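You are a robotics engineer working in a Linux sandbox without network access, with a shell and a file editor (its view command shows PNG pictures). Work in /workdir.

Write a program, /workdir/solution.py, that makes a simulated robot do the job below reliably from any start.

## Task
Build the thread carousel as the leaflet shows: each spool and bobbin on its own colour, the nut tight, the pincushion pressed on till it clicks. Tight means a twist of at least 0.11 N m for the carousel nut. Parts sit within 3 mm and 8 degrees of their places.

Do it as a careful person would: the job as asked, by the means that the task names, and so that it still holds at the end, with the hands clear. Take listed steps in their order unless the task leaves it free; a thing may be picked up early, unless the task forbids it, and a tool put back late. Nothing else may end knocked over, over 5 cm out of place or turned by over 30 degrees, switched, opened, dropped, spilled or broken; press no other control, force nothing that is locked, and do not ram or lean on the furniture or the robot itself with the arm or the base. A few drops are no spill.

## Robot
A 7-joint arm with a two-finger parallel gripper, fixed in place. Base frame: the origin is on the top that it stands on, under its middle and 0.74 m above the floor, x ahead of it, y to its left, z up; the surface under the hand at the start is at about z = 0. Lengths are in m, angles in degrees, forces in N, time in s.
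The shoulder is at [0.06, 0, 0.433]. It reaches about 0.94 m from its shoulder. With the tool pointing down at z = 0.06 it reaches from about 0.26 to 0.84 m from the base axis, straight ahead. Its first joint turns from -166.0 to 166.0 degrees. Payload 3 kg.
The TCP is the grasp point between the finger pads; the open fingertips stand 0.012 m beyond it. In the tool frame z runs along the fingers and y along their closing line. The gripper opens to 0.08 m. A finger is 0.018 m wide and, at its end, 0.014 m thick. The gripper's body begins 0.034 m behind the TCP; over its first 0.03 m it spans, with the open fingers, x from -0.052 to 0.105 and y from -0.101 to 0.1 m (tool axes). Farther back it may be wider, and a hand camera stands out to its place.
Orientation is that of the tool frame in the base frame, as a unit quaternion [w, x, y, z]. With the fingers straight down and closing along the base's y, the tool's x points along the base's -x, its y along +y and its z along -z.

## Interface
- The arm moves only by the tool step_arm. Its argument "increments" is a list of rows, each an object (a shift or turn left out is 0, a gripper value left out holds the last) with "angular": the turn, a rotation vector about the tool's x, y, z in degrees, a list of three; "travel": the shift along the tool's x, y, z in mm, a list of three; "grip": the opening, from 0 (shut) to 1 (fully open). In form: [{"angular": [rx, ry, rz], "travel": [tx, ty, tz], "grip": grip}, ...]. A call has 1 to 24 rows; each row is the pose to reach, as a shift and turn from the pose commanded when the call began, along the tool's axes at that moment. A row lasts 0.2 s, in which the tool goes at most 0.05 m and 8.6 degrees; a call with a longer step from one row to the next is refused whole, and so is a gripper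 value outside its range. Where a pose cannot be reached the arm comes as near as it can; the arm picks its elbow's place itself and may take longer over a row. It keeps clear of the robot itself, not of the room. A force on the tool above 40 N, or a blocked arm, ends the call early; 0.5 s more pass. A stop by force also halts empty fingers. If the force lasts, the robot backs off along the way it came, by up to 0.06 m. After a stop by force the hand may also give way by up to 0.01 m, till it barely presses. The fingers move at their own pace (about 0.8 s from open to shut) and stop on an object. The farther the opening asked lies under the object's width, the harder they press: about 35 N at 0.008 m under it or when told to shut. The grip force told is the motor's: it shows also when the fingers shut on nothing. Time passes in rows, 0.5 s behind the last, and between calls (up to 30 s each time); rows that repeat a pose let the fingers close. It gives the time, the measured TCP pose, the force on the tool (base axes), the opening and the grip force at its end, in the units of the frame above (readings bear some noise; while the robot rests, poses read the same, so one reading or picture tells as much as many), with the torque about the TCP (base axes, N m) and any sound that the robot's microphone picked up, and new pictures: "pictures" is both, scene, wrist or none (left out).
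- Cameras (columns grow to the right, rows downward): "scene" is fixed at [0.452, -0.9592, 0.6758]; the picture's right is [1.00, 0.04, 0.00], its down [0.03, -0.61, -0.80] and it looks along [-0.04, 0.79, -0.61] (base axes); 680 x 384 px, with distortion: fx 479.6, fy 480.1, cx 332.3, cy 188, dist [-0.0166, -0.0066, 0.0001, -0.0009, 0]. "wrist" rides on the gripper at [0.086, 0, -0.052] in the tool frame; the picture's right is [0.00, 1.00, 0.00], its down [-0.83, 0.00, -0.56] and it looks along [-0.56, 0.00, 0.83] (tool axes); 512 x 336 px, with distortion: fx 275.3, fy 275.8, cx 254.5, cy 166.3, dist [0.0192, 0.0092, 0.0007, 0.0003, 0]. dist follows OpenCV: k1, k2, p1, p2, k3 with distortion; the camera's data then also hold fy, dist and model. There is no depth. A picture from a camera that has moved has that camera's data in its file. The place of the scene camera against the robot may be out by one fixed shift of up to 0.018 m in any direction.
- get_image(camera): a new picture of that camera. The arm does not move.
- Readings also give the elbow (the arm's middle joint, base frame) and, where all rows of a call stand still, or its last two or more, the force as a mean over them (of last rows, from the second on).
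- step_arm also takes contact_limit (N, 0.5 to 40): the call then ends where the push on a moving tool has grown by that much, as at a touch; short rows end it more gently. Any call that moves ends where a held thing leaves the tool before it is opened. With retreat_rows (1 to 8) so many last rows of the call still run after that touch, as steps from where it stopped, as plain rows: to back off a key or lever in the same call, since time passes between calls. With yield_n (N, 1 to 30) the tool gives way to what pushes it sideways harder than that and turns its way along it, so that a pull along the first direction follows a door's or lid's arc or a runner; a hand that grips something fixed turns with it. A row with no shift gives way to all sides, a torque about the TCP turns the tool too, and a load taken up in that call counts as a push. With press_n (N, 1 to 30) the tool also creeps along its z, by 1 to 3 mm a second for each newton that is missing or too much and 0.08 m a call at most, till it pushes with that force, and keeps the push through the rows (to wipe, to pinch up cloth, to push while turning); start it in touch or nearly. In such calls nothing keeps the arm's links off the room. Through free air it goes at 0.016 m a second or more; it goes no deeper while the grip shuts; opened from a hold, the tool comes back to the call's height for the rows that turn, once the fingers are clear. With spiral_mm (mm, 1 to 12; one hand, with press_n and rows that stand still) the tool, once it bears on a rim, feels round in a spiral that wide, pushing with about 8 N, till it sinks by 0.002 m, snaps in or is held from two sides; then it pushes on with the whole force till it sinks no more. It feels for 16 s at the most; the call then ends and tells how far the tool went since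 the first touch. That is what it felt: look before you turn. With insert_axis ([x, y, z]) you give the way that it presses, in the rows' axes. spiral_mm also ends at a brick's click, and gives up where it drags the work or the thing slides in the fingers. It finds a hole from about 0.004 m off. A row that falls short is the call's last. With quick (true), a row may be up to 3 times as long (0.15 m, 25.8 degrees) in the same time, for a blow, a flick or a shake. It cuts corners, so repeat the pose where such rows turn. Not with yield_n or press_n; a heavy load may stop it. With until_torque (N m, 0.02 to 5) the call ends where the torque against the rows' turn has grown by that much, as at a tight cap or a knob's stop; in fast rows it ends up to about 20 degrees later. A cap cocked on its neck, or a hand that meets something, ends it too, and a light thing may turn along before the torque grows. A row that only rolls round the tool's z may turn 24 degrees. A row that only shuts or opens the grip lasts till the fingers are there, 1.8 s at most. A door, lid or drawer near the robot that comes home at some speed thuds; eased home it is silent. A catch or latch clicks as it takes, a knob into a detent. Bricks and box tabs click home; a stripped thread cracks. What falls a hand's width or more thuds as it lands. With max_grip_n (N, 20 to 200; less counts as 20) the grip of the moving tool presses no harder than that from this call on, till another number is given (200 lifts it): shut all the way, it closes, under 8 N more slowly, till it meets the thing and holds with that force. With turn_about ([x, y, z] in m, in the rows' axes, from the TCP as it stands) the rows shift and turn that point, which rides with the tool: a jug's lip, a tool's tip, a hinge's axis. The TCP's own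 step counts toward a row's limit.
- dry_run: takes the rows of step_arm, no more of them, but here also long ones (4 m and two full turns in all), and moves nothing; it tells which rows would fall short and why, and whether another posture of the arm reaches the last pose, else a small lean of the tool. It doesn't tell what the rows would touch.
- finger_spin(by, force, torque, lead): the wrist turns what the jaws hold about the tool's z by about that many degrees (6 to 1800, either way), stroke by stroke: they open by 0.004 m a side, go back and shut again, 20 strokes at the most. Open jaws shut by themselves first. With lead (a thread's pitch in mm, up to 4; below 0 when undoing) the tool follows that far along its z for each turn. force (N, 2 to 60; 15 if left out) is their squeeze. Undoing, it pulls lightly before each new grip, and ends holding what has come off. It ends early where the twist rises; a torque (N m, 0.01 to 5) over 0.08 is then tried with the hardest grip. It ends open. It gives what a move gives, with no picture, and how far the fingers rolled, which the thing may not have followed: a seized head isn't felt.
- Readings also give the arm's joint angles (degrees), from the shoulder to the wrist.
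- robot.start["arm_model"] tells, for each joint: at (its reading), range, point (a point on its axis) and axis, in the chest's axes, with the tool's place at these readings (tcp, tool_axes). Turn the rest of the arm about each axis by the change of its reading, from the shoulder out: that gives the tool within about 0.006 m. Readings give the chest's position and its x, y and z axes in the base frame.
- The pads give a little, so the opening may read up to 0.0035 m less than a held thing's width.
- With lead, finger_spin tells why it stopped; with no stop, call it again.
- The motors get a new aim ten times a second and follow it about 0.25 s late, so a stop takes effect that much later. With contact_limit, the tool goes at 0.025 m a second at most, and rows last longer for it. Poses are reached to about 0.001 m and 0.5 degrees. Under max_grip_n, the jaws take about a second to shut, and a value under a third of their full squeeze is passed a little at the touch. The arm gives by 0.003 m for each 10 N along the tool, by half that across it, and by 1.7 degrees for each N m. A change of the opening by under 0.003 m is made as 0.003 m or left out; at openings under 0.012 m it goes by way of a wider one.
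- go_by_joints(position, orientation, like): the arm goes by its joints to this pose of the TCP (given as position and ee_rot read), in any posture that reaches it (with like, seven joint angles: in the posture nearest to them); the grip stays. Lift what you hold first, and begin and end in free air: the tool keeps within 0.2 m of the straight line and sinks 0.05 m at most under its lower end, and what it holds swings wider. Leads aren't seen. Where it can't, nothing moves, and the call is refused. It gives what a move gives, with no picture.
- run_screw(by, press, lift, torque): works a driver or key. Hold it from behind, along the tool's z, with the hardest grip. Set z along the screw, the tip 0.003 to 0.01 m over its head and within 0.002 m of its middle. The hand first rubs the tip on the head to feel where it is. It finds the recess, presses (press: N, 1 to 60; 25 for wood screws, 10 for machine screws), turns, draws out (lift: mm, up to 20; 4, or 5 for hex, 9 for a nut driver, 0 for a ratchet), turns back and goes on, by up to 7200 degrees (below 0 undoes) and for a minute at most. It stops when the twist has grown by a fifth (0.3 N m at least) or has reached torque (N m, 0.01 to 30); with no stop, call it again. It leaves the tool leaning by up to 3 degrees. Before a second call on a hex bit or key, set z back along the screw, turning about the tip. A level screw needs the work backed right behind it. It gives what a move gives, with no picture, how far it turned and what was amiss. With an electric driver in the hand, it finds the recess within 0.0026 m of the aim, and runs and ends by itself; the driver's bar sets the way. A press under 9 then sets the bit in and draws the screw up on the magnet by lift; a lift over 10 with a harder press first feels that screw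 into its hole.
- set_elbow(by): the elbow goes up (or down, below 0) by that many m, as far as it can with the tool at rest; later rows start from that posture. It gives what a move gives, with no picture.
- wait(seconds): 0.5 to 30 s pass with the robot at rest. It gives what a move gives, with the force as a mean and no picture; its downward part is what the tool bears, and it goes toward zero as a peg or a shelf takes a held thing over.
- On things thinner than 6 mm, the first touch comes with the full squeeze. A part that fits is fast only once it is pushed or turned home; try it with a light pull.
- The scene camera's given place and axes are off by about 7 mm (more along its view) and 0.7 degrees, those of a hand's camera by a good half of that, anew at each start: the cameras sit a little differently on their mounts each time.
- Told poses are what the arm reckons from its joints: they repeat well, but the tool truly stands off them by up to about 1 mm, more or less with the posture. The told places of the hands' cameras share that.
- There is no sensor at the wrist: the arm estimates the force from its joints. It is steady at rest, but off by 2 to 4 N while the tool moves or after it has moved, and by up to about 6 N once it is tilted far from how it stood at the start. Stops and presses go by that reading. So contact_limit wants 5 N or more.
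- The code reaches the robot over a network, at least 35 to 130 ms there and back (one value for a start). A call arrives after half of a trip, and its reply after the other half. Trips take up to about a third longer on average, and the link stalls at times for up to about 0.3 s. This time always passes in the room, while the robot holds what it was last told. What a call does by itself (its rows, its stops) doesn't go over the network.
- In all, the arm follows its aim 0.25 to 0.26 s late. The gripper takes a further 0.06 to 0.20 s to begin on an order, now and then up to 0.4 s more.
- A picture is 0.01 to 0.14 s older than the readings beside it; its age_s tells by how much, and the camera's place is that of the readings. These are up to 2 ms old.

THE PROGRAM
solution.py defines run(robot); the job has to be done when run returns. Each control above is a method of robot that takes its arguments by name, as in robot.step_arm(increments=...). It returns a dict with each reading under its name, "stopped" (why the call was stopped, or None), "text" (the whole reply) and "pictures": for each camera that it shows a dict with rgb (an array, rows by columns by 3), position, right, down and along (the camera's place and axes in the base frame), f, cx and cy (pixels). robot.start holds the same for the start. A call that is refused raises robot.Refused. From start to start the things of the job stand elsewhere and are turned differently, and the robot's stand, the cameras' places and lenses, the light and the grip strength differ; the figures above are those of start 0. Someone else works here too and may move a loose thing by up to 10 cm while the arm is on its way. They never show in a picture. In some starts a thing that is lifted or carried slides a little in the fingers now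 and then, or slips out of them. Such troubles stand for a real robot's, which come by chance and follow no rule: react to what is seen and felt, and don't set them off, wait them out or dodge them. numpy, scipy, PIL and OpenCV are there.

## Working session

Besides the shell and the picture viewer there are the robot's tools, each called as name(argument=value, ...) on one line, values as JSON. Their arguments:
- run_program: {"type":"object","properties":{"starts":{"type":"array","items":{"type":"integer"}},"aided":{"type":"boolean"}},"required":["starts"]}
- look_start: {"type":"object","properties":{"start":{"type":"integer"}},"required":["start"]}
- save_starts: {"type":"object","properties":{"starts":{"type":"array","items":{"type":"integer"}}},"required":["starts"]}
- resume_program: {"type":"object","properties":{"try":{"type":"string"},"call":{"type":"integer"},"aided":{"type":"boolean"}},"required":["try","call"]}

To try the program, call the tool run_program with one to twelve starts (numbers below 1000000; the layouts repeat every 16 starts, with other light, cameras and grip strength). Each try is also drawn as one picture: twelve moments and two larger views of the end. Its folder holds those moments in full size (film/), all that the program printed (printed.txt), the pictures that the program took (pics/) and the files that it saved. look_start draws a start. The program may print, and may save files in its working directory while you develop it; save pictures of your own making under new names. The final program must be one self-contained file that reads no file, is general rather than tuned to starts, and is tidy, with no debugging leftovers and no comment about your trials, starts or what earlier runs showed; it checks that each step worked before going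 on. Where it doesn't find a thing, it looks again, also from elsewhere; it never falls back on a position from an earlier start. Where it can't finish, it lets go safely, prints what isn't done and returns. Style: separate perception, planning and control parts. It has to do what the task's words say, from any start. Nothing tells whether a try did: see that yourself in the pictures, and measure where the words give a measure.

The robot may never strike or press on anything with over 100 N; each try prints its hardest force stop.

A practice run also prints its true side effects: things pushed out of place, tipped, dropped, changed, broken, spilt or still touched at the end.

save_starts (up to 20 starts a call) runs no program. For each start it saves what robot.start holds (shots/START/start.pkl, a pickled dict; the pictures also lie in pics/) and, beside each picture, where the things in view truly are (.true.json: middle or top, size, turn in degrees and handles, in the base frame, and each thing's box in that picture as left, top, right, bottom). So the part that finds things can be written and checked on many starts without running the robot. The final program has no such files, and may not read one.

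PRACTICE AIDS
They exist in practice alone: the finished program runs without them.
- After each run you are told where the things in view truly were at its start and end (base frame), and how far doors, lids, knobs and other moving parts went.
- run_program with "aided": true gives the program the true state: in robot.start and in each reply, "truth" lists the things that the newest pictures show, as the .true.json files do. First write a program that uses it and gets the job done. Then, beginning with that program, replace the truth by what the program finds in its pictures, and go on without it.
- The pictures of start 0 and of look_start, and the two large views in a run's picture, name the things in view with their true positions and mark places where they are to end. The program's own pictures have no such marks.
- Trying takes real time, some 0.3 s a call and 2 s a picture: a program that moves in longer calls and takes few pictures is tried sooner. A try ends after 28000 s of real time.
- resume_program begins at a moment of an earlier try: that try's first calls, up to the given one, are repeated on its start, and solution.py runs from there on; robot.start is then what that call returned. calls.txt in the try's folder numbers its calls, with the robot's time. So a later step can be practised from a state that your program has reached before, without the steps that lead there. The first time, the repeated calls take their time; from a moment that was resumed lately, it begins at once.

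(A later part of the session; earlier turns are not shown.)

```bash
cd /workdir; cat src/35_find.py src/25_fit.py
```

```text
# =============================================================================
# Perception: finding parts by their colours
# =============================================================================

# Hue and its half width in degrees, then the ranges of saturation and of brightness.
PAINTS = {
    "red": (0, 8, 0.30, 1, 0, 2), "orange": (21, 5, 0.33, 1, 0, 2), "yellow": (51, 8, 0.29, 1, 0, 2),
    "green": (128, 20, 0.16, 1, 0, 2), "blue": (-133, 12, 0.18, 1, 0, 2),
    "purple": (-80, 20, 0.13, 1, 0, 2), "wood": (44, 17, 0.07, 0.22, 0.3, 2),
    "brass": (44, 8, 0.16, 0.31, 0.2, 2), "teal": (182, 18, 0.055, 0.15, 0, 0.6),
    "brown": (19, 9, 0.11, 0.33, 0, 0.6), "white": (30, 60, 0, 0.055, 0.45, 2),
}
LEADING_PAINT = {"foot": "teal", "ring": "brass", "tier": "wood", "dish": "white", "nut": "brown",
                 "pincushion": "red"}


def leading_paint(name):
    return LEADING_PAINT.get(name.split()[-1], name.split()[0])


def hues(view):
    """Hue, saturation and brightness of each pixel, with the camera's tint taken out."""
    if "hues" not in view.cache:
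        r, g, b = np.moveaxis(view.smooth / view.camera.white, 2, 0)
        u, v = r - (g + b) / 2, 0.866 * (g - b)
        view.cache["hues"] = (np.degrees(np.arctan2(v, u)), np.hypot(u, v) / (r + g + b + 0.06),
                              np.maximum(np.maximum(r, g), b))
    return view.cache["hues"]


def busyness(view):
    """0 on plain surfaces and straight edges, 1 where edges run several ways, as on a small part."""
    if "busy" not in view.cache:
        light = np.log(view.smooth.mean(2) + 0.15)
        dx, dy = (cv2.Sobel(light, cv2.CV_32F, *order, scale=1 / 8) for order in ((1, 0), (0, 1)))
        blur = 0.005 * view.f[0] / max(view.pose.p[2], 0.1)
        a, b, c = (cv2.GaussianBlur(m, (0, 0), blur) for m in (dx * dx, dx * dy, dy * dy))
        weaker = np.sqrt(np.maximum((a + c) / 2 - np.hypot((a - c) / 2, b), 0))
        view.cache["busy"] = np.clip((weaker - 0.005) / 0.008, 0, 1)
    return view.cache["busy"]


def likeness(view, paint):
    """1 where a pixel has this paint, -1 where it has not, 0 where it is too dark to tell."""
    if paint not in PAINTS:
        return np.zeros(view.open.shape, np.float32)
    if paint not in view.cache:
        hue, saturation, value = hues(view)
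        middle, half, weak, strong, dark, bright = PAINTS[paint]
        off_hue = (np.abs(wrap(hue - middle)) - half) / (0.4 * half + 2)
        if paint == "white":
            off_hue = np.minimum(off_hue, (saturation - 0.015) / 0.01)
        off = np.max([off_hue, (weak - saturation) / (0.4 * weak + 0.01), (saturation - strong) / 0.06,
                      (dark - value) / 0.15, (value - bright) / 0.15], axis=0)
        share = np.clip(1 - off, 0, 1)
        if paint == "white":
            share *= busyness(view)
        if paint in ("brass", "wood"):
            glare = np.clip((view.smooth[..., :2].min(2) - 0.9) / 0.05, 0, 1) * busyness(view)
            share = np.maximum(share, 0.8 * glare)
        view.cache[paint] = ((2 * share - 1) * np.clip((value - 0.05) / 0.1, 0, 1)).astype(np.float32)
    return view.cache[paint]


def unexplained(view, world, *without):
    """1 for the pixels that show neither the leaflet, the robot nor a part already placed."""
    mask = view.open.copy()
    view.fill(mask, world.leaflet.world(corners(LEAFLET)), 0)
    for box in ROBOT_BODY:
        view.fill(mask, corners(box), 0)
    for shape, pose in world.others(*without):
        for body in shape.bodies:
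            view.fill(mask, pose.world(body.points), 0)
    return cv2.erode(mask, np.ones((3, 3), np.uint8)).astype(np.float32)


def paint_scores(shape, p, R, views, masks, others=()):
    """For many poses, the area whose colours agree less the area that does not, and the area seen."""
    skin = shape.skin
    points = p[:, None] + skin.points @ R.transpose(0, 2, 1)
    agreeing, seen = np.zeros((2, len(p)))
    for view, mask in zip(views, masks):
        toward = np.einsum("hi,hij->hj", unit(view.pose.p - p), R)
        areas = np.maximum(toward @ skin.areas.T, 0) * min(1.0, 0.35 / norm(view.pose.p - p[0]))
        at = np.clip(np.rint(view.project(points)).astype(int), 0, view.size - 1)
        at = at[..., 1] * view.size[0] + at[..., 0]
        areas *= mask.ravel()[at] * unhidden(view, points.reshape(-1, 3), in_front(
            view, shape, Pose(p[0]), others)).reshape(at.shape)
        for paint in set(skin.materials) & set(PAINTS):
            own = skin.materials == paint
            agreeing += (areas[:, own] * likeness(view, paint).ravel()[at[:, own]]).sum(1)
            seen += areas[:, own].sum(1)
    return agreeing / shape.reach ** 2, seen / shape.reach ** 2


def edge_score(shape, pose, views, others):
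    """The share of the model's outline that lies on edges in the pictures."""
    found = total = 0.0
    for view in views:
        edge = outline(shape, pose, view, in_front(view, shape, pose, others))
        if len(edge.points) >= 8:
            offsets, strengths = find_edges(view, edge, 1.5)
            found += edge.weights @ (np.exp(-(offsets / 1.2) ** 2) * np.minimum(strengths / 0.04, 1))
            total += edge.weights.sum()
    return found / (total + 10)


def attitudes(shape):
    """The ways in which a part may lie, and how unusual each is."""
    if shape.pegs:
        return np.array([turn(UP, a) for a in range(0, 360, 15)]), np.zeros(24)
    tilts = [(0, 1, 0.0), (18, 6, 0.06), (38, 10, 0.08), (64, 12, 0.12), (90, 24, 0.03)]
    if shape.radius > 0.04:
        tilts = tilts[:1]
    elif shape is SHAPES["nut"]:
        tilts += [(134, 12, 0.03)]
    found = [(turn(level(a), tilt), oddness) for tilt, count, oddness in tilts
             for a in np.arange(count) * 360 / count if not (shape.reversible and tilt == 90 and a >= 180)]
    return np.array([R for R, _ in found]), np.array([oddness for _, oddness in found])


def resting_height(world, shape, p, R):
    """How high the middle of the part lies when it touches the ground, for many poses."""
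    rim = shape.points[::4] @ R.transpose(0, 2, 1)
    return (world.ground(p[:, None] + rim) - rim[..., 2]).max(1)


def settled(world, shape, pose):
    """The pose squarely standing or lying on the ground that is near this one, if any is."""
    tilt = angle_between(pose.axis, UP)
    if 25 < tilt < 70 or 110 < tilt < 160:
        return None
    axis = unit(pose.axis * [1, 1, 0]) if 70 <= tilt <= 110 else UP * np.sign(pose.axis[2])
    R = swing(pose.axis, axis) @ pose.R
    rise = -(shape.points @ R[2]).min()
    grounds = world.ground(pose.p + circle((0, 0), 0.003, 0.0, 6))
    return Pose(np.array([*pose.p[:2], rise + grounds[np.abs(grounds + rise - pose.p[2]).argmin()]]), R)


def leaning(world, shape, pose):
    """The pose of a standing part that has tipped off an edge of the mat or the rack, if it would."""
    R = np.array([turn(axis, angle) for axis in world.mat.R.T[:2] for angle in range(-42, 43, 2)])
    R = R @ swing(pose.axis, UP) @ pose.R
    heights = resting_height(world, shape, np.tile(pose.p, (len(R), 1)), R)
    best = heights.argmin()
    return Pose(np.array([*pose.p[:2], heights[best]]), R[best]) if R[best, 2, 2] < 0.9999 else None


@dataclass
class Sighting:
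    """A pose with the shares of its colours and edges that agree, and how much of it was seen."""
    pose: Pose
    paint: float = 0.0
    edges: float = 0.0
    seen: float = 0.0
    square: bool = False

    @property
    def merit(self):
        return (self.paint + 3 * self.edges + 0.2 * self.square) * self.seen / (self.seen + 0.3)

    @property
    def sure(self):
        return self.paint > 0.0 and self.paint + 2 * self.edges > 1.3 and self.seen > 0.4

    @property
    def sharp(self):
        """Sure by its outline too, so that a tier's colour dot cannot pass for it."""
        return self.sure and self.edges > 0.5


def best_of(sightings):
    return max(sightings, key=lambda sighting: sighting.merit, default=None)


class Finder:
    """Looks for one part in some views, among the other parts of the world."""

    def __init__(self, world, name, views, aloft=False):
        """A part that is aloft, in the hand or on the carousel, may show in front of the others."""
        self.world, self.name, self.shape = world.without(name), name, SHAPES[name]
        self.views, self.others = views, world.screens(name)
        self.masks = [view.open if aloft else unexplained(view, world, name) for view in views]

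    def best_views(self, pose, count=5):
        """The views that show most of the part from nearest, with their masks."""
        points = pose.world(self.shape.skin.points[::5])
        worth = [(view.shows(view.project(points)) & (view.pose.local(points)[:, 2] > 0.03)).mean() ** 2
                 / norm(view.pose.p - pose.p) for view in self.views]
        chosen = [k for k in np.argsort(worth)[::-1][:count] if worth[k] > 0.1]
        return [self.views[k] for k in chosen], [self.masks[k] for k in chosen]

    def judge(self, pose, square=False):
        views, masks = self.best_views(pose)
        agreeing, seen = paint_scores(self.shape, pose.p[None], pose.R[None], views, masks, self.others)
        return Sighting(pose, agreeing[0] / (seen[0] + 1e-6),
                        edge_score(self.shape, pose, views, self.others), seen[0], square)

    def fitted(self, pose, slack, frame=np.eye(3), rough=3 * MM):
        """Fits the edges, which may at first be off by about rough."""
        views, _ = self.best_views(pose)
        if not views:
            return pose
        first = max(2.0, rough * views[0].f[0] / norm(views[0].pose.p - pose.p))
        spreads = np.geomspace(first, 1.2, 6 + int(first / 3))
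        return fit(self.shape, pose, views, self.others, spreads, slack, frame=frame)

    def refine(self, guess):
        """Fits the part freely and as squarely at rest, and takes what suits the pictures better."""
        free = self.fitted(guess, (5, 5, 5, 20, 20, 20))
        found = [self.judge(free)]
        for pose in (settled(self.world, self.shape, guess), settled(self.world, self.shape, free)):
            if pose and not any(norm(pose.p - s.pose.p) < 1.5 * MM and s.square for s in found):
                pose = self.fitted(pose, (5, 5, 0.15, 0.02, 0.02, 20))
                rest = resting_height(self.world, self.shape, pose.p[None], pose.R[None])[0]
                found.append(self.judge(pose, square=abs(rest - pose.p[2]) < 2 * MM))
        tipped = free.axis[2] > 0.7 and leaning(self.world, self.shape, free)
        if tipped:
            found.append(self.judge(self.fitted(tipped, (5, 5, 2, 5, 5, 20))))
        best = best_of(found)
        if self.shape.reversible and best.pose.axis[2] < 0:
            best.pose = best.pose @ Pose(np.zeros(3), turn([1, 0, 0], 180))
        return best

    def places(self, middle, half_sizes, count):
        """Points where the part's leading paint gathers, in a rectangle in line with the mat."""
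        cell = 0.004
        x, y = np.meshgrid(*(np.arange(-half, half, cell) for half in half_sizes))
        grid = middle.p + np.dstack([x, y, 0 * x]) @ self.world.mat.R.T
        grid[..., 2] = min(self.shape.height / 2, 0.008) + np.maximum(self.world.ground(grid), MAT[5])
        blur = 0.45 * self.shape.radius / cell
        votes, seen = np.zeros((2, *x.shape), np.float32)
        for view, mask in zip(self.views, self.masks):
            paint = np.maximum(likeness(view, leading_paint(self.name)), 0)
            votes += on_plane(view, paint * mask, grid)
            seen += on_plane(view, mask, grid)
        votes = cv2.GaussianBlur(votes, (0, 0), blur) / (cv2.GaussianBlur(seen, (0, 0), blur) + 0.5)
        peaks = (votes >= cv2.dilate(votes, np.ones((5, 5)))) & (votes > max(0.03, 0.3 * votes.max()))
        return grid[peaks][np.argsort(-votes[peaks])[:count]]

    def guesses(self, place, count):
        """The poses near a place whose colours agree best, in unlike attitudes."""
        views, masks = self.best_views(Pose(place), 4)
        axes, oddness = attitudes(self.shape)
        p = np.tile(place, (len(axes), 1))
        ring = np.vstack([np.zeros(3), circle((0, 0), 1.0, 0.0, 7)])
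        R = np.repeat(axes, len(ring), axis=0)
        for step in np.geomspace(0.004 + 0.4 * self.shape.radius, 0.0015, 5 + int(self.shape.radius / 0.02)):
            tried = (p[:, None] + step * ring).reshape(-1, 3)
            tried[:, 2] = resting_height(self.world, self.shape, tried, R)
            scores = paint_scores(self.shape, tried, R, views, masks)[0].reshape(len(axes), -1)
            p = tried.reshape(len(axes), -1, 3)[np.arange(len(axes)), scores.argmax(1)]
        scores = scores.max(1) - oddness * np.abs(scores).max()
        chosen = []
        for k in np.argsort(-scores):
            if scores[k] > 0 and all(angle_between(axes[k, :, 2], pose.axis) > 24 for pose in chosen):
                chosen.append(Pose(p[k], axes[k]))
        return chosen[:count]

    def improve(self, sighting):
        """Where the edges agree poorly, starts afresh from other attitudes on the same spot."""
        if sighting is None or sighting.edges > 0.72 or sighting.paint < -0.2:
            return sighting
        pose = sighting.pose
        if self.shape.radius > 0.04:
            sole = Pose(self.shape.height / 2 * UP)
            stand = (pose @ sole.inverse()).p
            starts = [Pose(stand, R @ swing(pose.axis, UP) @ pose.R) @ sole for R in [np.eye(3)] + [
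                turn(level(a), tilt) for tilt in (3, 6.5) for a in range(0, 360, 45)]]
        else:
            R = attitudes(self.shape)[0]
            heights = resting_height(self.world, self.shape, np.tile(pose.p, (len(R), 1)), R)
            starts = [Pose(np.array([*pose.p[:2], (z + pose.p[2]) / 2]), axes) for z, axes in zip(heights, R)]
        views, _ = self.best_views(pose, 3)
        spread = max(2.0, 2 * MM * views[0].f[0] / norm(views[0].pose.p - pose.p)) if views else 0
        tried = [fit(self.shape, start, views, self.others, (spread, spread, 2)) for start in starts if views]
        tried.sort(key=lambda p: -edge_score(self.shape, p, views, self.others))
        return best_of([sighting] + [self.refine(start) for start in tried[:3]])

    def search(self, middle, half_sizes):
        """The best sighting within a rectangle round the pose middle, or None."""
        guesses = [self.guesses(place, 3) for place in self.places(middle, half_sizes, 4)]
        firsts = [(self.refine(poses[0]), poses[1:]) for poses in guesses if poses]
        least = 0.7 * max((first.merit for first, _ in firsts), default=0)
        return self.improve(best_of([first for first, _ in firsts] + [
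            self.refine(pose) for first, rest in firsts if first.merit >= least for pose in rest]))

# =============================================================================
# Perception: fitting a part's model to edges
# =============================================================================

def hidden_by(drums, points, eye):
    """Which points a row of drums hides from the eye, all in the drums' frame."""
    way = eye - points
    offset = points[:, None, :2] - drums[:, :2]
    a = (way[:, :2] ** 2).sum(1)[:, None] + 1e-12
    b = (offset * way[:, None, :2]).sum(2)
    square = b * b - a * ((offset ** 2).sum(2) - (drums[:, 2] - 0.25 * MM) ** 2)
    root = np.sqrt(np.maximum(square, 0))
    rise = np.where(np.abs(way[:, 2:]) < 1e-9, 1e-9, way[:, 2:])
    low, high = ((drums[:, k] + pad - points[:, 2:]) / rise for k, pad in ((3, 1e-4), (4, -1e-4)))
    enter = np.maximum(np.maximum((-b - root) / a, np.minimum(low, high)), 0)
    leave = np.minimum(np.minimum((-b + root) / a, np.maximum(low, high)), 1)
    return ((square > 0) & (leave > enter)).any(1)


def hidden_by_box(box, points, eye):
    way = eye - points
    way = np.where(np.abs(way) < 1e-9, 1e-9, way)
    low, high = (box[::2] - points) / way, (box[1::2] - points) / way
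    return np.minimum(low, high).max(1).clip(0.003) < np.maximum(low, high).min(1).clip(None, 1)


def in_front(view, shape, pose, others):
    """Those of the other things, parts or boxes, that may hide some of this one."""
    eye = view.pose.p
    way = unit(pose.p - eye)
    found = [other for other in others if not isinstance(other[0], Shape)]
    for other, other_pose in (other for other in others if isinstance(other[0], Shape)):
        along = np.clip((other_pose.p - eye) @ way, 0, norm(pose.p - eye) + shape.reach)
        if norm(other_pose.p - eye - along * way) < shape.reach + other.reach:
            found.append((other, other_pose))
    return found


def unhidden(view, points, others):
    eye = view.pose.p
    seen = view.pose.local(points)[:, 2] > 0.02
    for other, pose in others:
        if isinstance(other, Shape):
            seen &= ~hidden_by(other.outer, pose.local(points), pose.local(eye))
        else:
            seen &= ~hidden_by_box(other, pose.local(points), pose.local(eye))
    return seen


@dataclass
class Outline:
    """Samples along a model's visible edges in one picture."""
    points: np.ndarray
    pixels: np.ndarray
    normals: np.ndarray
    weights: np.ndarray
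    pieces: np.ndarray
    share: float


def outline(shape, pose, view, others=(), spacing=2.0):
    eye = pose.local(view.pose.p)
    runs, all_pieces = [], shape.bodies + shape.spots
    for index, piece in enumerate(all_pieces):
        if isinstance(piece, Spot) and unit(eye - [*piece.at, piece.height])[2] * piece.facing < 0.2:
            continue
        pixels = view.project(pose.world(piece.points)).astype(np.float32)
        hull = cv2.convexHull(pixels, returnPoints=False)[:, 0]
        hull = np.append(hull, hull[0])
        sides = np.diff(pixels[hull], axis=0)
        lengths = np.hypot(*sides.T) + 1e-6
        ends = np.cumsum(lengths)
        count = int(np.clip(ends[-1] / spacing, 6, 300))
        at = (np.arange(count) + 0.5) * ends[-1] / count
        side = np.searchsorted(ends, at)
        rest = ((ends[side] - at) / lengths[side])[:, None]
        runs.append((piece.points[hull[side]] * rest + piece.points[hull[side + 1]] * (1 - rest),
                     sides[side][:, ::-1] * [1, -1] / lengths[side, None],
                     np.full(count, piece.weight), np.full(count, index)))
    points, normals, weights, pieces = (np.concatenate(column) for column in zip(*runs))
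    sunk = np.array([piece.facing * 0.6 * MM if isinstance(piece, Spot) else 0.0 for piece in all_pieces])
    own = ~hidden_by(shape.inner, points + np.outer(sunk[pieces], UP), eye)
    points = pose.world(points)
    pixels = view.project(points)
    keep = own & unhidden(view, points, others)
    keep &= view.shows(pixels + 2 * normals) & view.shows(pixels - 2 * normals)
    return Outline(points[keep], pixels[keep], normals[keep], weights[keep], pieces[keep],
                   keep.sum() / max(own.sum(), 1))


def find_edges(view, edge, spread):
    """For each sample, how far along its normal the likeliest edge lies, and how strong it is."""
    steps = np.arange(-int(2.5 * spread + 2), int(2.5 * spread + 2) + 0.1, 0.5)
    pixels = edge.pixels[:, None] + steps[:, None] * edge.normals[:, None]
    profile = view.sample(view.channels(), pixels)
    slope = np.linalg.norm(profile[:, 2:] - profile[:, :-2], axis=2) * view.shows(pixels)[:, 1:-1]
    middle, steps = slope[:, 1:-1], steps[2:-2]
    peaks = (middle >= slope[:, :-2]) & (middle > slope[:, 2:])
    merit = np.sqrt(middle) * peaks * np.exp(-0.5 * (steps / spread) ** 2)
    best, row = merit.argmax(1), np.arange(len(merit))
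    before, top, after = (slope[row, best + k] for k in range(3))
    fine = 0.25 * np.clip((before - after) / np.minimum(before - 2 * top + after, -1e-9), -2, 2)
    return steps[best] + fine, top * (merit[row, best] > 0)


def edge_equations(shape, pose, view, others, spread):
    """Offsets in pixels, their weights, and how they follow the part's and the camera's motion."""
    edge = outline(shape, pose, view, others)
    if len(edge.points) < 8:
        return np.zeros(0), np.zeros(0), np.zeros((0, 12))
    offsets, strengths = find_edges(view, edge, spread)
    camera = view.pose
    q = camera.local(edge.points)
    scaled = edge.normals * view.f / q[:, 2:]
    slope = np.column_stack([scaled, -(scaled * q[:, :2]).sum(1) / q[:, 2]])
    turned = slope @ camera.R.T
    jacobian = np.hstack([turned, cross(edge.points - pose.p, turned), -slope, -cross(q, slope)])
    weights = edge.weights * strengths ** 2 / (strengths ** 2 + 0.03 ** 2)
    return offsets, weights / (1 + (2 * offsets / spread) ** 2), jacobian


def fit(shape, pose, views, others=(), spreads=(3, 2.5, 2, 1.5, 1.2, 1.2), slack=(5, 5, 5, 20, 20, 20),
        prior=None, frame=np.eye(3), calibrate=False):
    """Refines a pose. It is drawn to the prior, with a slack in mm and degrees on the frame's axes."""
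    prior = prior or pose
    near = [in_front(view, shape, pose, others) for view in views]
    loose = np.concatenate([np.multiply(slack[:3], MM), np.radians(slack[3:]), [0.005] * 3, [0.01] * 3])
    axes = block_diag(frame, frame, np.eye(6))
    stiffness = axes @ np.diag(4 / loose ** 2) @ axes.T
    camera = views[0].camera
    size = 12 if calibrate else 6
    for spread in spreads:
        offsets, weights, jacobian = (np.concatenate(column) for column in zip(
            *[edge_equations(shape, pose, view, front, spread) for view, front in zip(views, near)]))
        tilt = rotation_vector(swing(prior.axis, pose.axis))
        astray = np.concatenate([pose.p - prior.p, tilt, camera.mount.p, rotation_vector(camera.mount.R)])
        if not shape.pegs:
            jacobian[:, 3:6] -= np.outer(jacobian[:, 3:6] @ pose.axis, pose.axis)
        normal = jacobian.T @ (jacobian * weights[:, None]) + stiffness
        pull = jacobian.T @ (weights * offsets) - stiffness @ astray
        step = np.linalg.solve(normal[:size, :size], pull[:size])
        pose = Pose(pose.p + step[:3], rotation(step[3:6]) @ pose.R)
        if calibrate:
            camera.mount = camera.mount @ Pose(step[6:9], rotation(step[9:]))
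    return pose
```

```bash
cd /workdir; cat src/60_ctrl.py src/70_cell.py
```

```text
# =============================================================================
# Control
# =============================================================================

class Trouble(Exception):
    """A step did not go as planned; the caller may look again and retry."""


class NoWay(Trouble):
    """A move was not begun, as the arm cannot make it."""


class Bump(Trouble):
    """The arm was stopped on a way that was thought to be free."""


class Moved(Trouble):
    """The carousel has to be found anew."""


class Arm:
    """Moves the tool, keeping track of the pose that the robot was last told."""

    SHORT = "out of reach, approached as far as the arm can"

    def __init__(self, robot):
        self.robot = robot
        self.reading = robot.start
        self.told = self.pose
        self.clicked = False

    @property
    def pose(self):
        w, x, y, z = self.reading["ee_rot"]
        return Pose(np.array(self.reading["position"]), Rotation.from_quat([x, y, z, w]).as_matrix())

    @property
    def posture(self):
        return np.radians(self.reading["joint angles"])

    @property
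    def opening(self):
        return self.reading["opening"]

    @property
    def force(self):
        return np.array(self.reading.get("mean force") or self.reading["ft_force"])

    def note(self, reading, told=None):
        """Takes in a reply; after a stop the robot aims at about where it stands."""
        self.reading = reading
        arrived = told is not None and not reading["stopped"] and self.SHORT not in reading
        self.told = told if arrived else self.pose
        self.clicked |= any(sound in (reading.get("heard") or "") for sound in ("snap", "click"))
        return arrived

    def rows(self, poses):
        steps = [self.told.inverse() @ pose for pose in poses]
        return [{"travel": (step.p / MM).tolist(),
                 "angular": np.degrees(rotation_vector(step.R)).tolist()} for step in steps]

    def call(self, control, **arguments):
        try:
            return getattr(self.robot, control)(**arguments)
        except self.robot.Refused as refusal:
            raise NoWay(f"{control} was refused: {refusal}") from None

    def can_follow(self, poses):
        return not self.call("dry_run", increments=self.rows(poses)).get("would fall short")

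    def follow(self, poses, opening=None, pictures="none", **options):
        """Runs one row for each pose. Returns whether the last one was reached without a stop."""
        for first in range(0, len(poses), 20):
            part = poses[first:first + 20]
            rows = self.rows(part)
            if opening is not None:
                rows[0]["grip"] = float(np.clip(opening / FULL_OPENING, 0, 1))
            shown = pictures if first + 20 >= len(poses) else "none"
            if not self.note(self.call("step_arm", increments=rows, pictures=shown, **options), part[-1]):
                return False
        return True

    def move(self, pose, step=0.02, **options):
        """Goes straight to the pose, at most step in a row, and eases into it."""
        path = line(self.told, pose, step)
        before = path[-2] if len(path) > 1 else self.told
        return self.follow(path[:-1] + [before.toward(pose, 0.75), pose, pose], **options)

    def rest(self, rows=1, **options):
        return self.follow([self.told] * rows, **options)

    def set_opening(self, opening, **options):
        self.rest(2, opening=opening, **options)

    def spin(self, angle, lead_mm, torque=0.3):
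        """Screws what stands between the fingers on or off. Returns whether the twist rose to the torque."""
        self.note(self.call("finger_spin", by=angle, force=15, torque=torque, lead=lead_mm))
        stopped = self.reading["stopped"] or ""
        if "nothing" in stopped:
            raise Trouble("there is nothing between the fingers to turn")
        return "rose to the torque" in stopped

    def go_by_joints(self, pose, posture):
        x, y, z, w = Rotation.from_matrix(pose.R).as_quat().tolist()
        reading = self.call("go_by_joints", position=pose.p.tolist(), orientation=[w, x, y, z],
                            like=np.degrees(posture).tolist())
        return self.note(reading, pose)


# =============================================================================
# Looking and getting about
# =============================================================================

class Workcell:
    """Ties the arm, the cameras and the planner to one picture of the world."""

    def __init__(self, robot):
        self.start = robot.start
        self.arm = Arm(robot)
        self.kinematics = Kinematics(robot.start)
        self.world = World()
        self.router = Router(self.kinematics, self.world)
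        self.wrist, self.scene = Camera(), Camera()
        self.held = None
        self.unknown_height = 0.29

    def obstacles(self):
        """Till the leaflet and the parts are found, a slab of air over the board counts as taken."""
        solids = self.world.obstacles()
        if self.unknown_height:
            solids.add_box(self.world.mat, np.array([-0.45, 0.45, -0.25, 0.42, 0, self.unknown_height]), 0)
        return solids

    def cells(self):
        return hand_cells(self.arm.opening, self.held)

    def travel(self, pose, posture):
        """Goes by the joints through free air, and in straight lines out of and into tight places."""
        cells, solids, here = self.cells(), self.obstacles(), self.arm.told
        out, first = self.router.way_out(here, self.arm.posture, cells, solids)
        over, last = self.router.way_out(pose, posture, cells, solids)
        route = self.router.route(first, last, cells, solids)
        if route is None:
            raise NoWay("no free way for the arm")
        if out is not here:
            self.expect(self.arm.move(out))
        stops = []
        for start, goal in zip([first] + route, route):
            stops += self.router.hops(start, goal)
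        for stop in stops[:-1]:
            self.hop(self.router.tool_poses(stop)[0], stop)
        self.hop(over, last)
        if over is not pose:
            self.expect(self.arm.move(pose, 0.012))

    def hop(self, pose, posture, splits=2):
        """One move by the joints or, where the robot refuses that, its two halves."""
        try:
            arrived = self.arm.go_by_joints(pose, posture)
        except NoWay:
            if not splits:
                raise
            middle = (self.arm.posture + posture) / 2
            self.hop(self.router.tool_poses(middle)[0], middle, splits - 1)
            self.hop(pose, posture, splits - 1)
        else:
            self.expect(arrived)

    def expect(self, arrived):
        """Tells apart why a move through free air has ended early."""
        if not arrived:
            stopped = self.arm.reading["stopped"]
            self.check_grip()
            raise Bump(f"the arm was stopped: {stopped}") if stopped else NoWay("the arm fell short")

    def check_grip(self):
        """Notices a part that has left the fingers, and expects it on the ground under the hand."""
        hold = self.held
        if hold is None:
            return
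        self.arm.rest(3)
        if self.arm.opening < hold.width - 0.004:
            pose = self.arm.pose @ hold.pose
            pose.p[2] = self.world.ground(pose.p) + hold.shape.extent(pose.axis[2])
            self.world.parts[hold.name], self.held = pose, None
            raise Trouble(f"the {hold.name} slipped out of the fingers")

    def park(self):
        """Leaves the hand well clear of the work."""
        if self.world.mat is not None:
            self.look_at(self.world.mat.p, 0.45)

    def last_view(self):
        return View(self.arm.reading["pictures"]["wrist"], self.wrist, self.arm.pose, self.arm.opening)

    def look(self):
        self.arm.rest(pictures="wrist")
        return self.last_view()

    def viewpoints(self, target, distance, yaw, pitch, unlike):
        """Free poses of the hand that show the target, with their postures, the best first.

        A held part is kept upright, and the target is seen past it in a corner of the picture.
        """
        ray, pitch = ([0.69, 0.35, 1], self.held.pitch) if self.held else ([0, -0.08, 1], pitch)
        aim = CAMERA.world(distance * unit(ray))
        yaws, pitches = np.array([(y, p) for y in range(0, 360, 15) for p in (-30, -15, 0, 15, 30, 45)]).T
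        poses = [Pose(target - R @ aim, R) for R in map(tool_axes, yaws, pitches)]
        postures, costs = self.kinematics.solve(poses)
        sides = unit([(pose @ CAMERA).p - target for pose in poses])
        costs += ((pitches - pitch) / 30) ** 2 + 0.075 * np.abs(postures - self.arm.posture).sum(1)
        if yaw is not None:
            costs += (wrap(yaws - yaw) / 40) ** 2
        for view in unlike:
            apart = np.degrees(np.arccos(np.clip(sides @ unit(view.pose.p - target), -1, 1)))
            costs += 4 * np.maximum(1 - apart / 35, 0)
        solids, cells, screens = self.obstacles(), self.cells(), self.world.obstacles()
        for k in np.argsort(costs)[:min(40, (costs < 9).sum())]:
            sight = target + np.outer(np.linspace(0.07, distance, 15), sides[k])
            if (self.router.gaps(postures[k:k + 1], cells, solids)[0] > 0.012
                    and screens.point_gaps(sight).min() > 0):
                yield poses[k], postures[k]

    def look_at(self, target, distance, yaw=None, pitch=15.0, unlike=()):
        """Takes a picture of the target from a free place, from another side than the views unlike."""
        for farther in (0.0, 0.05, 0.11, 0.2):
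            for pose, posture in self.viewpoints(np.asarray(target), distance + farther, yaw, pitch, unlike):
                try:
                    self.travel(pose, posture)
                except NoWay:
                    continue
                view = self.look()
                if self.held:
                    view.fill(view.open, (view.tool @ self.held.pose).world(1.05 * self.held.shape.points), 0)
                return view
        raise NoWay("no place to look from")

    def glimpse_mat(self):
        """The mat's rough pose from the fixed camera, helped if need be by turning the hand's on the spot."""
        views = [View(self.start["pictures"]["scene"], self.scene)]
        self.scene.white = self.wrist.white = brightest_colour(views[0])
        for angle in (50, -100, 50, 0):
            mat = locate_mat(views, Pose(np.array([0.3, 0, 0])), 0.6, np.arange(-90, 90, 3), 0.01)
            if mat:
                faces_robot = mat.local(np.zeros(3))[1] < 0
                return mat @ Pose(np.zeros(3), turn(UP, 0 if faces_robot else 180)), views
            self.expect(self.arm.move(self.arm.told @ Pose(np.zeros(3), turn(UP, angle))))
            views.append(self.look())
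        raise Trouble("the mat is not in sight")

    def rise_clear(self):
        """Goes straight up over all that may stand on the board, then away from the wall behind it."""
        here, mat = self.arm.told, self.world.mat
        rise, retreat = 0.34 - here.p[2], mat.local(here.p)[1] - 0.22
        for far, direction in ((rise, UP), (retreat, -mat.R[:, 1])):
            if far > 0:
                self.arm.move(self.arm.told.moved(far * direction))

    def find_board(self):
        """The mat and the leaflet: first roughly, then closely from above."""
        mat, views = self.glimpse_mat()
        self.world.mat, self.world.leaflet = mat, locate_leaflet(views, mat)
        self.rise_clear()
        toward_leaflet = heading(mat.R[:, 1])
        views = [self.look_at(mat.world([x, 0.02, 0]), 0.48, toward_leaflet, 15) for x in (-0.15, 0.15)]
        self.wrist.white = np.mean([brightest_colour(view) for view in views], axis=0)
        self.place_board(views, 0.12)
        self.unknown_height = 0.19
        return views

    def place_board(self, views, span):
        mat = locate_mat(views, self.world.mat, span, np.arange(-4, 4.1, 1), 0.005)
        mat = mat and locate_mat(views, mat, 0.01, np.arange(-0.9, 1, 0.3), 0.002)
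        if mat is None:
            raise Trouble("the hand's camera does not see the mat")
        self.world.mat = mat
        self.world.leaflet = locate_leaflet(views, mat)

    def calibrate(self, tier, views):
        """Finds how the camera sits on the hand by seeing the large tier from several sides."""
        shape = SHAPES["large tier"]
        outward = heading(tier.p)
        for yaw, pitch in ((-80, 0), (-70, 30), (0, -15), (0, 30), (70, 30), (80, 0)):
            views = views + [self.look_at(tier.p - 0.02 * UP, 0.27, outward + yaw, pitch)]
            tier = fit(shape, tier, views, spreads=(8, 6, 5, 4, 3, 2), calibrate=True)
        self.world.parts["large tier"] = fit(shape, tier, views, calibrate=True)
        return views

    def sweep(self):
        """Two pictures of each third of the board."""
        views = []
        for x in (0.25, 0.0, -0.25):
            target = self.world.mat.world([x, 0, 0])
            views.append(self.look_at(target, 0.33, heading(self.world.mat.R[:, 1]), 15))
            views.append(self.look_at(target, 0.33, None, 15, unlike=views[-1:]))
        return views
```

```bash
cd /workdir; cat src/75_survey.py; cat dev/hook.py; cat dev/dragt.py
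```

```text
# =============================================================================
# Keeping track of the parts
# =============================================================================

def pad_axes(tool):
    """Columns: level along the pads, across them, and up along them."""
    across = tool.R[:, 1]
    sideways = unit(np.cross(across, UP))
    return np.column_stack([sideways, across, np.cross(sideways, across)])


class Surveyor:
    """Keeps the world's parts in step with what the hand's camera sees."""

    BOARD, TABLE = (0.47, 0.27), (0.7, 0.45)
    # Parts that are easy to tell come first, so that they can be masked in the search for the rest.
    SEARCH_ORDER = ["large tier", "foot", "small tier", "pincushion", "dish", *SPOOLS, "nut", "red bobbin",
                    "green bobbin", "blue bobbin", "yellow bobbin", "first ring", "second ring"]

    def __init__(self, cell):
        self.cell, self.world = cell, cell.world

    def take_stock(self):
        """Finds the board, calibrates the hand's camera and finds every part."""
        views = self.cell.find_board()
        for name in self.SEARCH_ORDER[:2]:
            if not self.search(name, views, self.world.mat, self.BOARD):
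                views += self.cell.sweep()
                if not self.search(name, views, self.world.mat, self.BOARD):
                    raise Trouble(f"the {name} is not in sight")
        self.cell.unknown_height = 0.08
        views = self.cell.calibrate(self.world.parts["large tier"], views) + self.cell.sweep()
        self.cell.place_board(views, 0.02)
        missing = [name for name in self.SEARCH_ORDER
                   if not self.search(name, views, self.world.mat, self.BOARD)]
        for name in missing:
            self.find_again(name)
        self.cell.unknown_height = 0.0

    def search(self, name, views, middle, half_sizes, aloft=False):
        """Looks for the part in a rectangle and records its pose. Returns whether it was found."""
        sighting = Finder(self.world, name, views, aloft).search(middle, half_sizes)
        found = sighting is not None and (sighting.sharp if aloft else sighting.sure)
        if found:
            self.world.put(name, sighting.pose)
        return found

    def views_of(self, point, distance, earlier=()):
        """The earlier views and two more from other sides."""
        views = list(earlier)
        for _ in range(2):
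            views.append(self.cell.look_at(point, distance, unlike=views))
        return views

    def find_again(self, name):
        """Looks round the place where the part was last, on the board and the carousel, then farther off."""
        views = []
        if name in self.world.parts:
            views = self.views_of(self.world.parts[name].p, 0.34)
            if self.search(name, views, self.world.parts[name], (0.16, 0.16)):
                return
        views += self.cell.sweep()
        if self.search(name, views, self.world.mat, self.BOARD):
            return
        if "foot" in self.world.built and name != "foot":
            foot = self.world.parts["foot"]
            around = self.views_of(foot.p, 0.22, self.views_of(foot.p, 0.22))
            if self.search(name, around, foot, (0.08, 0.08), aloft=True):
                return
        for x, y in ((0.5, 0), (0.3, -0.3), (-0.1, -0.3), (-0.45, 0.1)):
            with suppress(NoWay):
                views.append(self.cell.look_at(self.world.mat.world([x, y, 0]), 0.4))
        if not self.search(name, views, self.world.mat, self.TABLE):
            raise Trouble(f"the {name} is not in sight")

    def inspect(self, name):
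        """Measures a loose part and its neighbours from near by. Returns the views."""
        for _ in range(3):
            pose = self.world.parts[name]
            views = self.views_of(pose.p, 0.17 + SHAPES[name].radius)
            aloft = self.world.is_on_carousel(name)
            finder = Finder(self.world, name, views, aloft)
            sighting = finder.improve(finder.refine(pose))
            if sighting.sharp if aloft else sighting.sure:
                self.world.put(name, sighting.pose)
                self.watch(views, name)
                return views
            if not self.search(name, views, pose, (0.12, 0.12), aloft):
                self.find_again(name)
        raise Trouble(f"the {name} cannot be made out")

    def watch(self, views, target):
        """Follows the other loose parts that these views show."""
        for name in self.world.loose():
            pose = self.world.parts[name]
            if name == target or norm(pose.p - self.world.parts[target].p) > 0.2 + SHAPES[name].radius:
                continue
            finder = Finder(self.world, name, views)
            sighting = finder.judge(pose)
            if sighting.seen > 1.0 and not sighting.sure:
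                sighting = finder.refine(pose)
                if sighting.sure:
                    self.world.put(name, sighting.pose)
                elif sighting.paint < 0 and not self.search(name, views, pose, (0.12, 0.12)):
                    self.find_again(name)

    def confirm(self, name, view, earlier):
        """The part's pose if this last view before the grasp still shows it, else None."""
        pose, aloft = self.world.parts[name], self.world.is_on_carousel(name)
        now = Finder(self.world, name, [view], aloft)
        sighting = now.judge(now.fitted(pose, (1.5, 1.5, 1.5, 3, 3, 10), rough=1.5 * MM))
        gone = sighting.paint < 0 and sighting.edges < 0.55
        if sighting.seen > 0.4 and (gone or norm(sighting.pose.p - pose.p) > 3 * MM):
            return None
        return Finder(self.world, name, earlier + [view], aloft).refine(pose).pose

    def just_gripped(self, hold, view):
        """The hold as this view shows it, the closing fingers having nudged the part a little."""
        finder = Finder(self.world, hold.name, [view], aloft=True)
        axes = pad_axes(view.tool)
        pose = finder.fitted(view.tool @ hold.pose, (0.4, 0.3, 0.6, 0.3, 0.5, 0.3), axes, 1.5 * MM)
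        return Hold(hold.name, view.tool.inverse() @ pose, axes[:, 2] @ view.tool.R)

    def in_hand(self, hold, view):
        """The hold as this view shows it. A part may have slid down between the pads, or swung round."""
        finder = Finder(self.world, hold.name, [view], aloft=True)
        pose, axes = view.tool @ hold.pose, pad_axes(view.tool)

        def slid(start, slack=(0.1, 0.3, 2, 0.3, 0.5, 0.3), rough=1.5 * MM):
            return finder.judge(finder.fitted(start, slack, axes, rough))

        best = slid(pose)
        falls = np.arange(-0.006, min(hold.shape.height, 0.03) + 0.012, 0.003)
        lower = best_of([slid(pose.moved(-fall * axes[:, 2])) for fall in falls])
        best = lower if lower.merit > best.merit + 0.15 else best
        if best.edges < 0.72:
            starts = [pose.moved(-fall * view.tool.R @ hold.up) for fall in np.arange(0.003, 0.02, 0.004)]
            starts += [Pose(best.pose.p, turn(axes[:, 1], angle) @ pose.R) for angle in range(-36, 37, 12)]
            others = [slid(start, (2, 0.3, 2, 2, 15, 5)) for start in starts]
            if hold.shape.pegs:
                hub = pose.world(0.3 * hold.shape.height * UP)
                for angle, twist in product(range(-16, 17, 8), (-9, 0, 9)):
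                    R = turn(axes[:, 1], angle)
                    start = Pose(hub + R @ (pose.p - hub), R @ pose.R @ turn(UP, twist))
                    others.append(slid(start, (5, 1, 5, 5, 15, 15), 3 * MM))
            other = best_of(others)
            best = other if other.merit > best.merit + 0.65 else best
        turned = angle_between(best.pose.axis, pose.axis) > 2 or bool(hold.shape.pegs)
        changed = turned or norm(best.pose.p - pose.p) > 0.4 * MM
        return replace(hold, pose=view.tool.inverse() @ best.pose) if changed else hold

    def follow_carrier(self, carrier, views, held=None):
        """Brings the foot or a tier on it up to date. Returns whether it is where it was thought.

        Once the foot is covered, the topmost tier shows where its post stands.
        """
        tiers = [name for name in self.world.built if SHAPES[name].pegs]
        name = tiers[-1] if carrier == "foot" and tiers else carrier
        world = self.world.without()
        if held:
            world.parts[held.name] = views[0].tool @ held.pose
        finder, pose = Finder(world, name, views, aloft=True), world.parts[name]
        slack = (2, 2, 0.15, 0.05, 0.05, 20) if name == "foot" else (1.5, 1.5, 0.3, 0.5, 0.5, 20)
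        best = finder.judge(finder.fitted(pose, slack, rough=2 * MM))
        if name != "foot" and not best.sure:
            turned = [pose @ Pose(np.zeros(3), turn(UP, angle)) for angle in range(0, 360, 6)]
            best = best_of([finder.judge(finder.fitted(start, slack)) for start in sorted(
                turned, key=lambda start: -finder.judge(start).paint)[:3]])
        if best.sure:
            if name != carrier:
                self.world.centre_carousel(best.pose.p)
            self.world.put(name, best.pose)
        return best.sure or best.seen < 0.4

    def foot_in_place(self):
        """Looks past the held tier, which will hide the foot once it is over the post."""
        pose = self.world.parts["foot"]
        finder = Finder(self.world, "foot", self.views_of(pose.p - 0.05 * UP, 0.36), aloft=True)
        sighting = finder.judge(finder.fitted(pose, (2, 2, 0.15, 0.05, 0.05, 20)))
        return sighting.paint > 0.1 and sighting.edges > 0.4 and norm(sighting.pose.p - pose.p) < 4 * MM

    def find_carousel(self):
        """Finds the carousel anew, by the foot or else the large tier. Returns whether it had moved."""
        before = self.world.parts["foot"].p
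        if "large tier" in self.world.built:
            pose = self.world.parts["large tier"]
            views, sightings = self.views_of(pose.p, 0.3), []
            for shift in np.vstack([np.zeros(3)] + [circle((0, 0), r, 0, 8) for r in (0.005, 0.01, 0.02)]):
                world = self.world.without()
                world.centre_carousel(pose.p + shift)
                finder = Finder(world, "large tier", views, aloft=True)
                sightings.append(self.on_axis(finder, pose.moved(shift)))
            best = best_of(sightings)
            if best.sharp:
                self.world.centre_carousel(best.pose.p)
                self.world.put("large tier", best.pose)
        else:
            self.inspect("foot")
        return norm(self.world.parts["foot"].p - before) > 2 * MM

    def on_seat(self, name):
        """Looks for the part on its post or peg and records where it is. Returns whether it is home."""
        views = []
        for _ in range(3):
            views = self.views_of(self.world.seat(name)[0].p, 0.17 + SHAPES[name].radius, views)
            self.follow_carrier(CARRIERS[name], views)
            seat, rise = self.world.seat(name)
            R = swing(self.world.parts[name].axis, seat.axis) @ self.world.parts[name].R
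            finder = Finder(self.world, name, views, aloft=True)
            sighting = self.on_axis(finder, Pose(seat.p, R))
            if not sighting.sharp:
                sighting = best_of([self.on_axis(finder, Pose(seat.p + up * seat.axis, R))
                                    for up in np.arange(0, rise + 0.003, 0.004)])
            if sighting.sharp and norm(sighting.pose.p - seat.p) < 2.5 * MM:
                self.world.parts[name] = Pose(seat.p, swing(sighting.pose.axis, seat.axis) @ sighting.pose.R)
                return True
        self.world.parts[name] = sighting.pose if sighting.sharp else Pose(seat.p, R)
        return False

    @staticmethod
    def on_axis(finder, pose):
        """Fits a part that can only turn about its axis and shift a little."""
        if finder.shape.pegs and finder.judge(pose).paint < 0.5:
            pose = max((pose @ Pose(np.zeros(3), turn(UP, angle)) for angle in range(0, 360, 6)),
                       key=lambda turned: finder.judge(turned).paint)
        return finder.judge(finder.fitted(pose, (2, 2, 3, 2, 2, 20)))
"""dev only: tracing wrappers"""
import core,time,functools,pickle,numpy as np
from core import *
from sv import named
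T0=time.time(); J=[None]
def log(*a):
    with open('log.txt','a') as f: print('%4.0f'%(time.time()-T0),*a,file=f)
core.print=lambda *a:log('!!',*a)
def f1(v): return np.array2string(np.asarray(v,float),precision=1,suppress_small=True,separator=' ')
def S(s): return 'p%.2f e%.2f s%.1f'%(s.paint,s.edges,s.seen)
class Rob:
    def __init__(s,r): s.r=r; s.start=r.start; s.Refused=r.Refused; s.n=0; s.truth=r.start.get('truth'); s.pics=0
    def __getattr__(s,k):
        f=getattr(s.r,k)
        def g(**a):
            try: o=f(**a)
            except s.Refused:
                if k=='go_by_joints': log('   REFUSED after #%d'%s.n,'from',J[0].cell.arm.reading['joint angles'],J[0].cell.arm.reading['position'],'to',f1(a['like']),np.round(a['position'],3))
                raise
            s.n+=1
            if o.get('pictures'): s.pics+=1
            if o.get('truth'): s.truth=o['truth']
            if (o.get('stopped') and 'as much as was asked' not in o['stopped']) or o.get('heard') or Arm.SHORT in o: log('   #%d'%s.n,k,'stopped:',(o.get('stopped') or '')[:110],'heard:',o.get('heard'),'F',o.get('ft_force'),'short' if Arm.SHORT in o else '')
            return o
        return g
def true_near(name,p):
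    r=J[0].cell.arm.robot; kind={'foot':'foot'}.get(name,name.split()[-1])
    c=[np.array(t['centre']) for t in (r.truth or []) if kind in t['name'] and (kind!='tier' or t['name']==name)]
    return f1(1e3*min([p-x for x in c],key=norm)) if c else '-'
def wrapm(cls,name,after=None,before=None):
    f=getattr(cls,name)
    @functools.wraps(f)
    def g(self,*a,**k):
        if before: before(self,*a,**k)
        r=f(self,*a,**k)
        if after: after(self,r,*a,**k)
        return r
    setattr(cls,name,g)
def N(): return '#%d'%J[0].cell.arm.robot.n
def desc(st): return 'c%.1f(y%.0f p%.0f r%.0f o%.0f)'%(st.cost,heading(-st.pose.R[:,0]),np.degrees(np.arcsin(st.pose.R[2,0])),np.degrees(np.arcsin(st.pose.R[2,1])),st.opening*1e3)
def save(tag):
    j=J[0]; pickle.dump((j.world,j.cell.wrist,j.cell.scene,j.cell.held),open('state_%d.pkl'%j.cell.arm.robot.n,'wb'))
LAST=[None]
wrapm(Finder,'judge',lambda s,r,*a,**k:LAST.__setitem__(0,r))
wrapm(Job,'__init__',lambda s,r,*a:J.__setitem__(0,s))
wrapm(Job,'build',before=lambda s,n:(log('==',n,N()),save(n)))
wrapm(Job,'move_aside',before=lambda s,n,*a,**k:(log('== aside',n,N()),save(n)))
wrapm(Surveyor,'on_seat',lambda s,r,n:log(' seated',r,S(LAST[0]),'off',f1(1e3*(LAST[0].pose.p-s.world.seat(n)[0].p)),'err',true_near(n,LAST[0].pose.p),N()))
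wrapm(Surveyor,'take_stock',lambda s,r:log('stock',N(),'mount',f1(s.cell.wrist.mount.p*1e3)))
wrapm(Surveyor,'find_again',lambda s,r,n:log(' found again',n,f1(1e3*s.world.parts[n].p)),lambda s,n:log(' find again',n,N()))
wrapm(Surveyor,'inspect',lambda s,r,n:log(' inspect',n,f1(1e3*s.world.parts[n].p),'tilt %.0f'%angle_between(s.world.parts[n].axis,UP),'err',true_near(n,s.world.parts[n].p)))
wrapm(Surveyor,'confirm',lambda s,r,n,*a:log(' confirm',r and f1(1e3*(r.p-s.world.parts[n].p)),r and true_near(n,r.p),N()))
wrapm(Surveyor,'in_hand',lambda s,r,h,v,*a,**k:log(' in hand',f1(1e3*r.pose.p),'told',f1(1e3*s.cell.arm.told.local(v.tool.p)),'d',f1(1e3*(r.pose.p-h.pose.p)),'psi %.1f y %.1f'%(r.pitch,np.degrees(r.pose.axis[1])),S(Finder(s.world,h.name,[v],aloft=True).judge(v.tool@r.pose)),'o%.1f'%(1e3*s.cell.arm.opening),'err',true_near(h.name,(v.tool@r.pose).p),N()))
wrapm(Surveyor,'follow_carrier',lambda s,r,n,*a:log(' carrier',r,S(LAST[0]),'yaw %.1f'%heading(LAST[0].pose.R[:,0]),'err',true_near(n,LAST[0].pose.p)))
wrapm(Handler,'pick',before=lambda s,st,v:log(' pick psi %.0f'%st.hold.pitch,'ends'*st.hold.by_ends,desc(st)))
wrapm(Handler,'thread',before=lambda s,st:(log(' thread',desc(st),N()),save('')))
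wrapm(Handler,'let_go',before=lambda s,*a:s.cell.held and log(' let go at',f1(1e3*(s.arm.pose@s.cell.held.pose).p),'F',s.arm.reading['ft_force'],N()))
def restore(job,path):
    w,cam,sc,held=pickle.load(open(path,'rb')); job.world.__dict__.update(w.__dict__); job.cell.wrist=cam; job.cell.scene=sc; job.cell.held=held; job.cell.unknown_height=0
def resumed(robot,try_,call,start):
    r=Rob(robot); r.n=call
    if 'arm_model' not in r.start:
        print('no arm model in resumed start'); r.start=dict(r.start); r.start['arm_model']=pickle.load(open(f'/workdir/shots/{start%16}/start.pkl','rb'))['arm_model']
    j=Job(r); restore(j,f'/workdir/runs/{try_}/state_{call}.pkl'); return j

import os,sys
def dump(c,v):
    os.makedirs('cases',exist_ok=True); r=c.arm.robot; p=dict(c.arm.reading['pictures']['wrist']); p['rgb']=cv2.imencode('.png',p['rgb'])[1]
    fr=sys._getframe(); st=[]
    while fr: st.append(fr.f_code.co_name); fr=fr.f_back
    pickle.dump(dict(pic=p,opening=c.arm.opening,world=c.world,cam=c.wrist,held=c.held,pose=c.arm.pose,told=c.arm.told,truth=r.truth,stack=st,n=r.n),open('cases/%04d.pkl'%r.n,'wb'))
wrapm(Workcell,'last_view',dump)
wrapm(Arm,'spin',lambda s,r,*a:log(' spin',a,r,'rolled',s.reading.get('fingers rolled'),f1(1e3*s.pose.p),'F',s.reading['ft_force'],N()))
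wrapm(Handler,'press_home',lambda s,r:log(' pressed',r,s.arm.clicked,f1(1e3*s.arm.pose.p),'F',s.arm.reading['ft_force'],N()),lambda s:log(' press',f1(1e3*s.arm.pose.p)))
wrapm(Job,'stand',before=lambda s,n:(log('== stand',N()),save(n)))
wrapm(Job,'run',lambda s,r:log('DONE',N(),'t',s.cell.arm.reading['t']))
wrapm(Handler,'lower',lambda s,r,h,o,e:log(' lower',o,'end %.1f got %.1f rise %.1f'%(1e3*e,1e3*r,1e3*s.world.seat(s.cell.held.name)[1]),'STOP'*bool(s.arm.reading['stopped']),N()))
def run(robot):
    core.run(Rob(robot))
def _noroute(s,r,start,goal,cells,solids):
    if r is None:
        n=J[0].cell.arm.robot.n; log('   no route',n,'gaps',f1(1e3*s.gaps(np.array([start,goal]),cells,solids)))
        pickle.dump((s,start,goal,cells,solids),open('noroute_%d.pkl'%n,'wb'))
wrapm(Router,'route',_noroute)
from synth import *
from hook import desc
def t(seed):
    li,W,name=make(seed); P=Planner(K); t0=time.time(); r=P.drag(W,name)
    return seed,name,len(list(islice(P.touches(W,name),40))),r and (desc(r[0]),(1e3*r[1]@W.mat.R).round()),round(time.time()-t0)
for r in Pool(2).imap(t,map(int,sys.argv[1:])): print(r)
```

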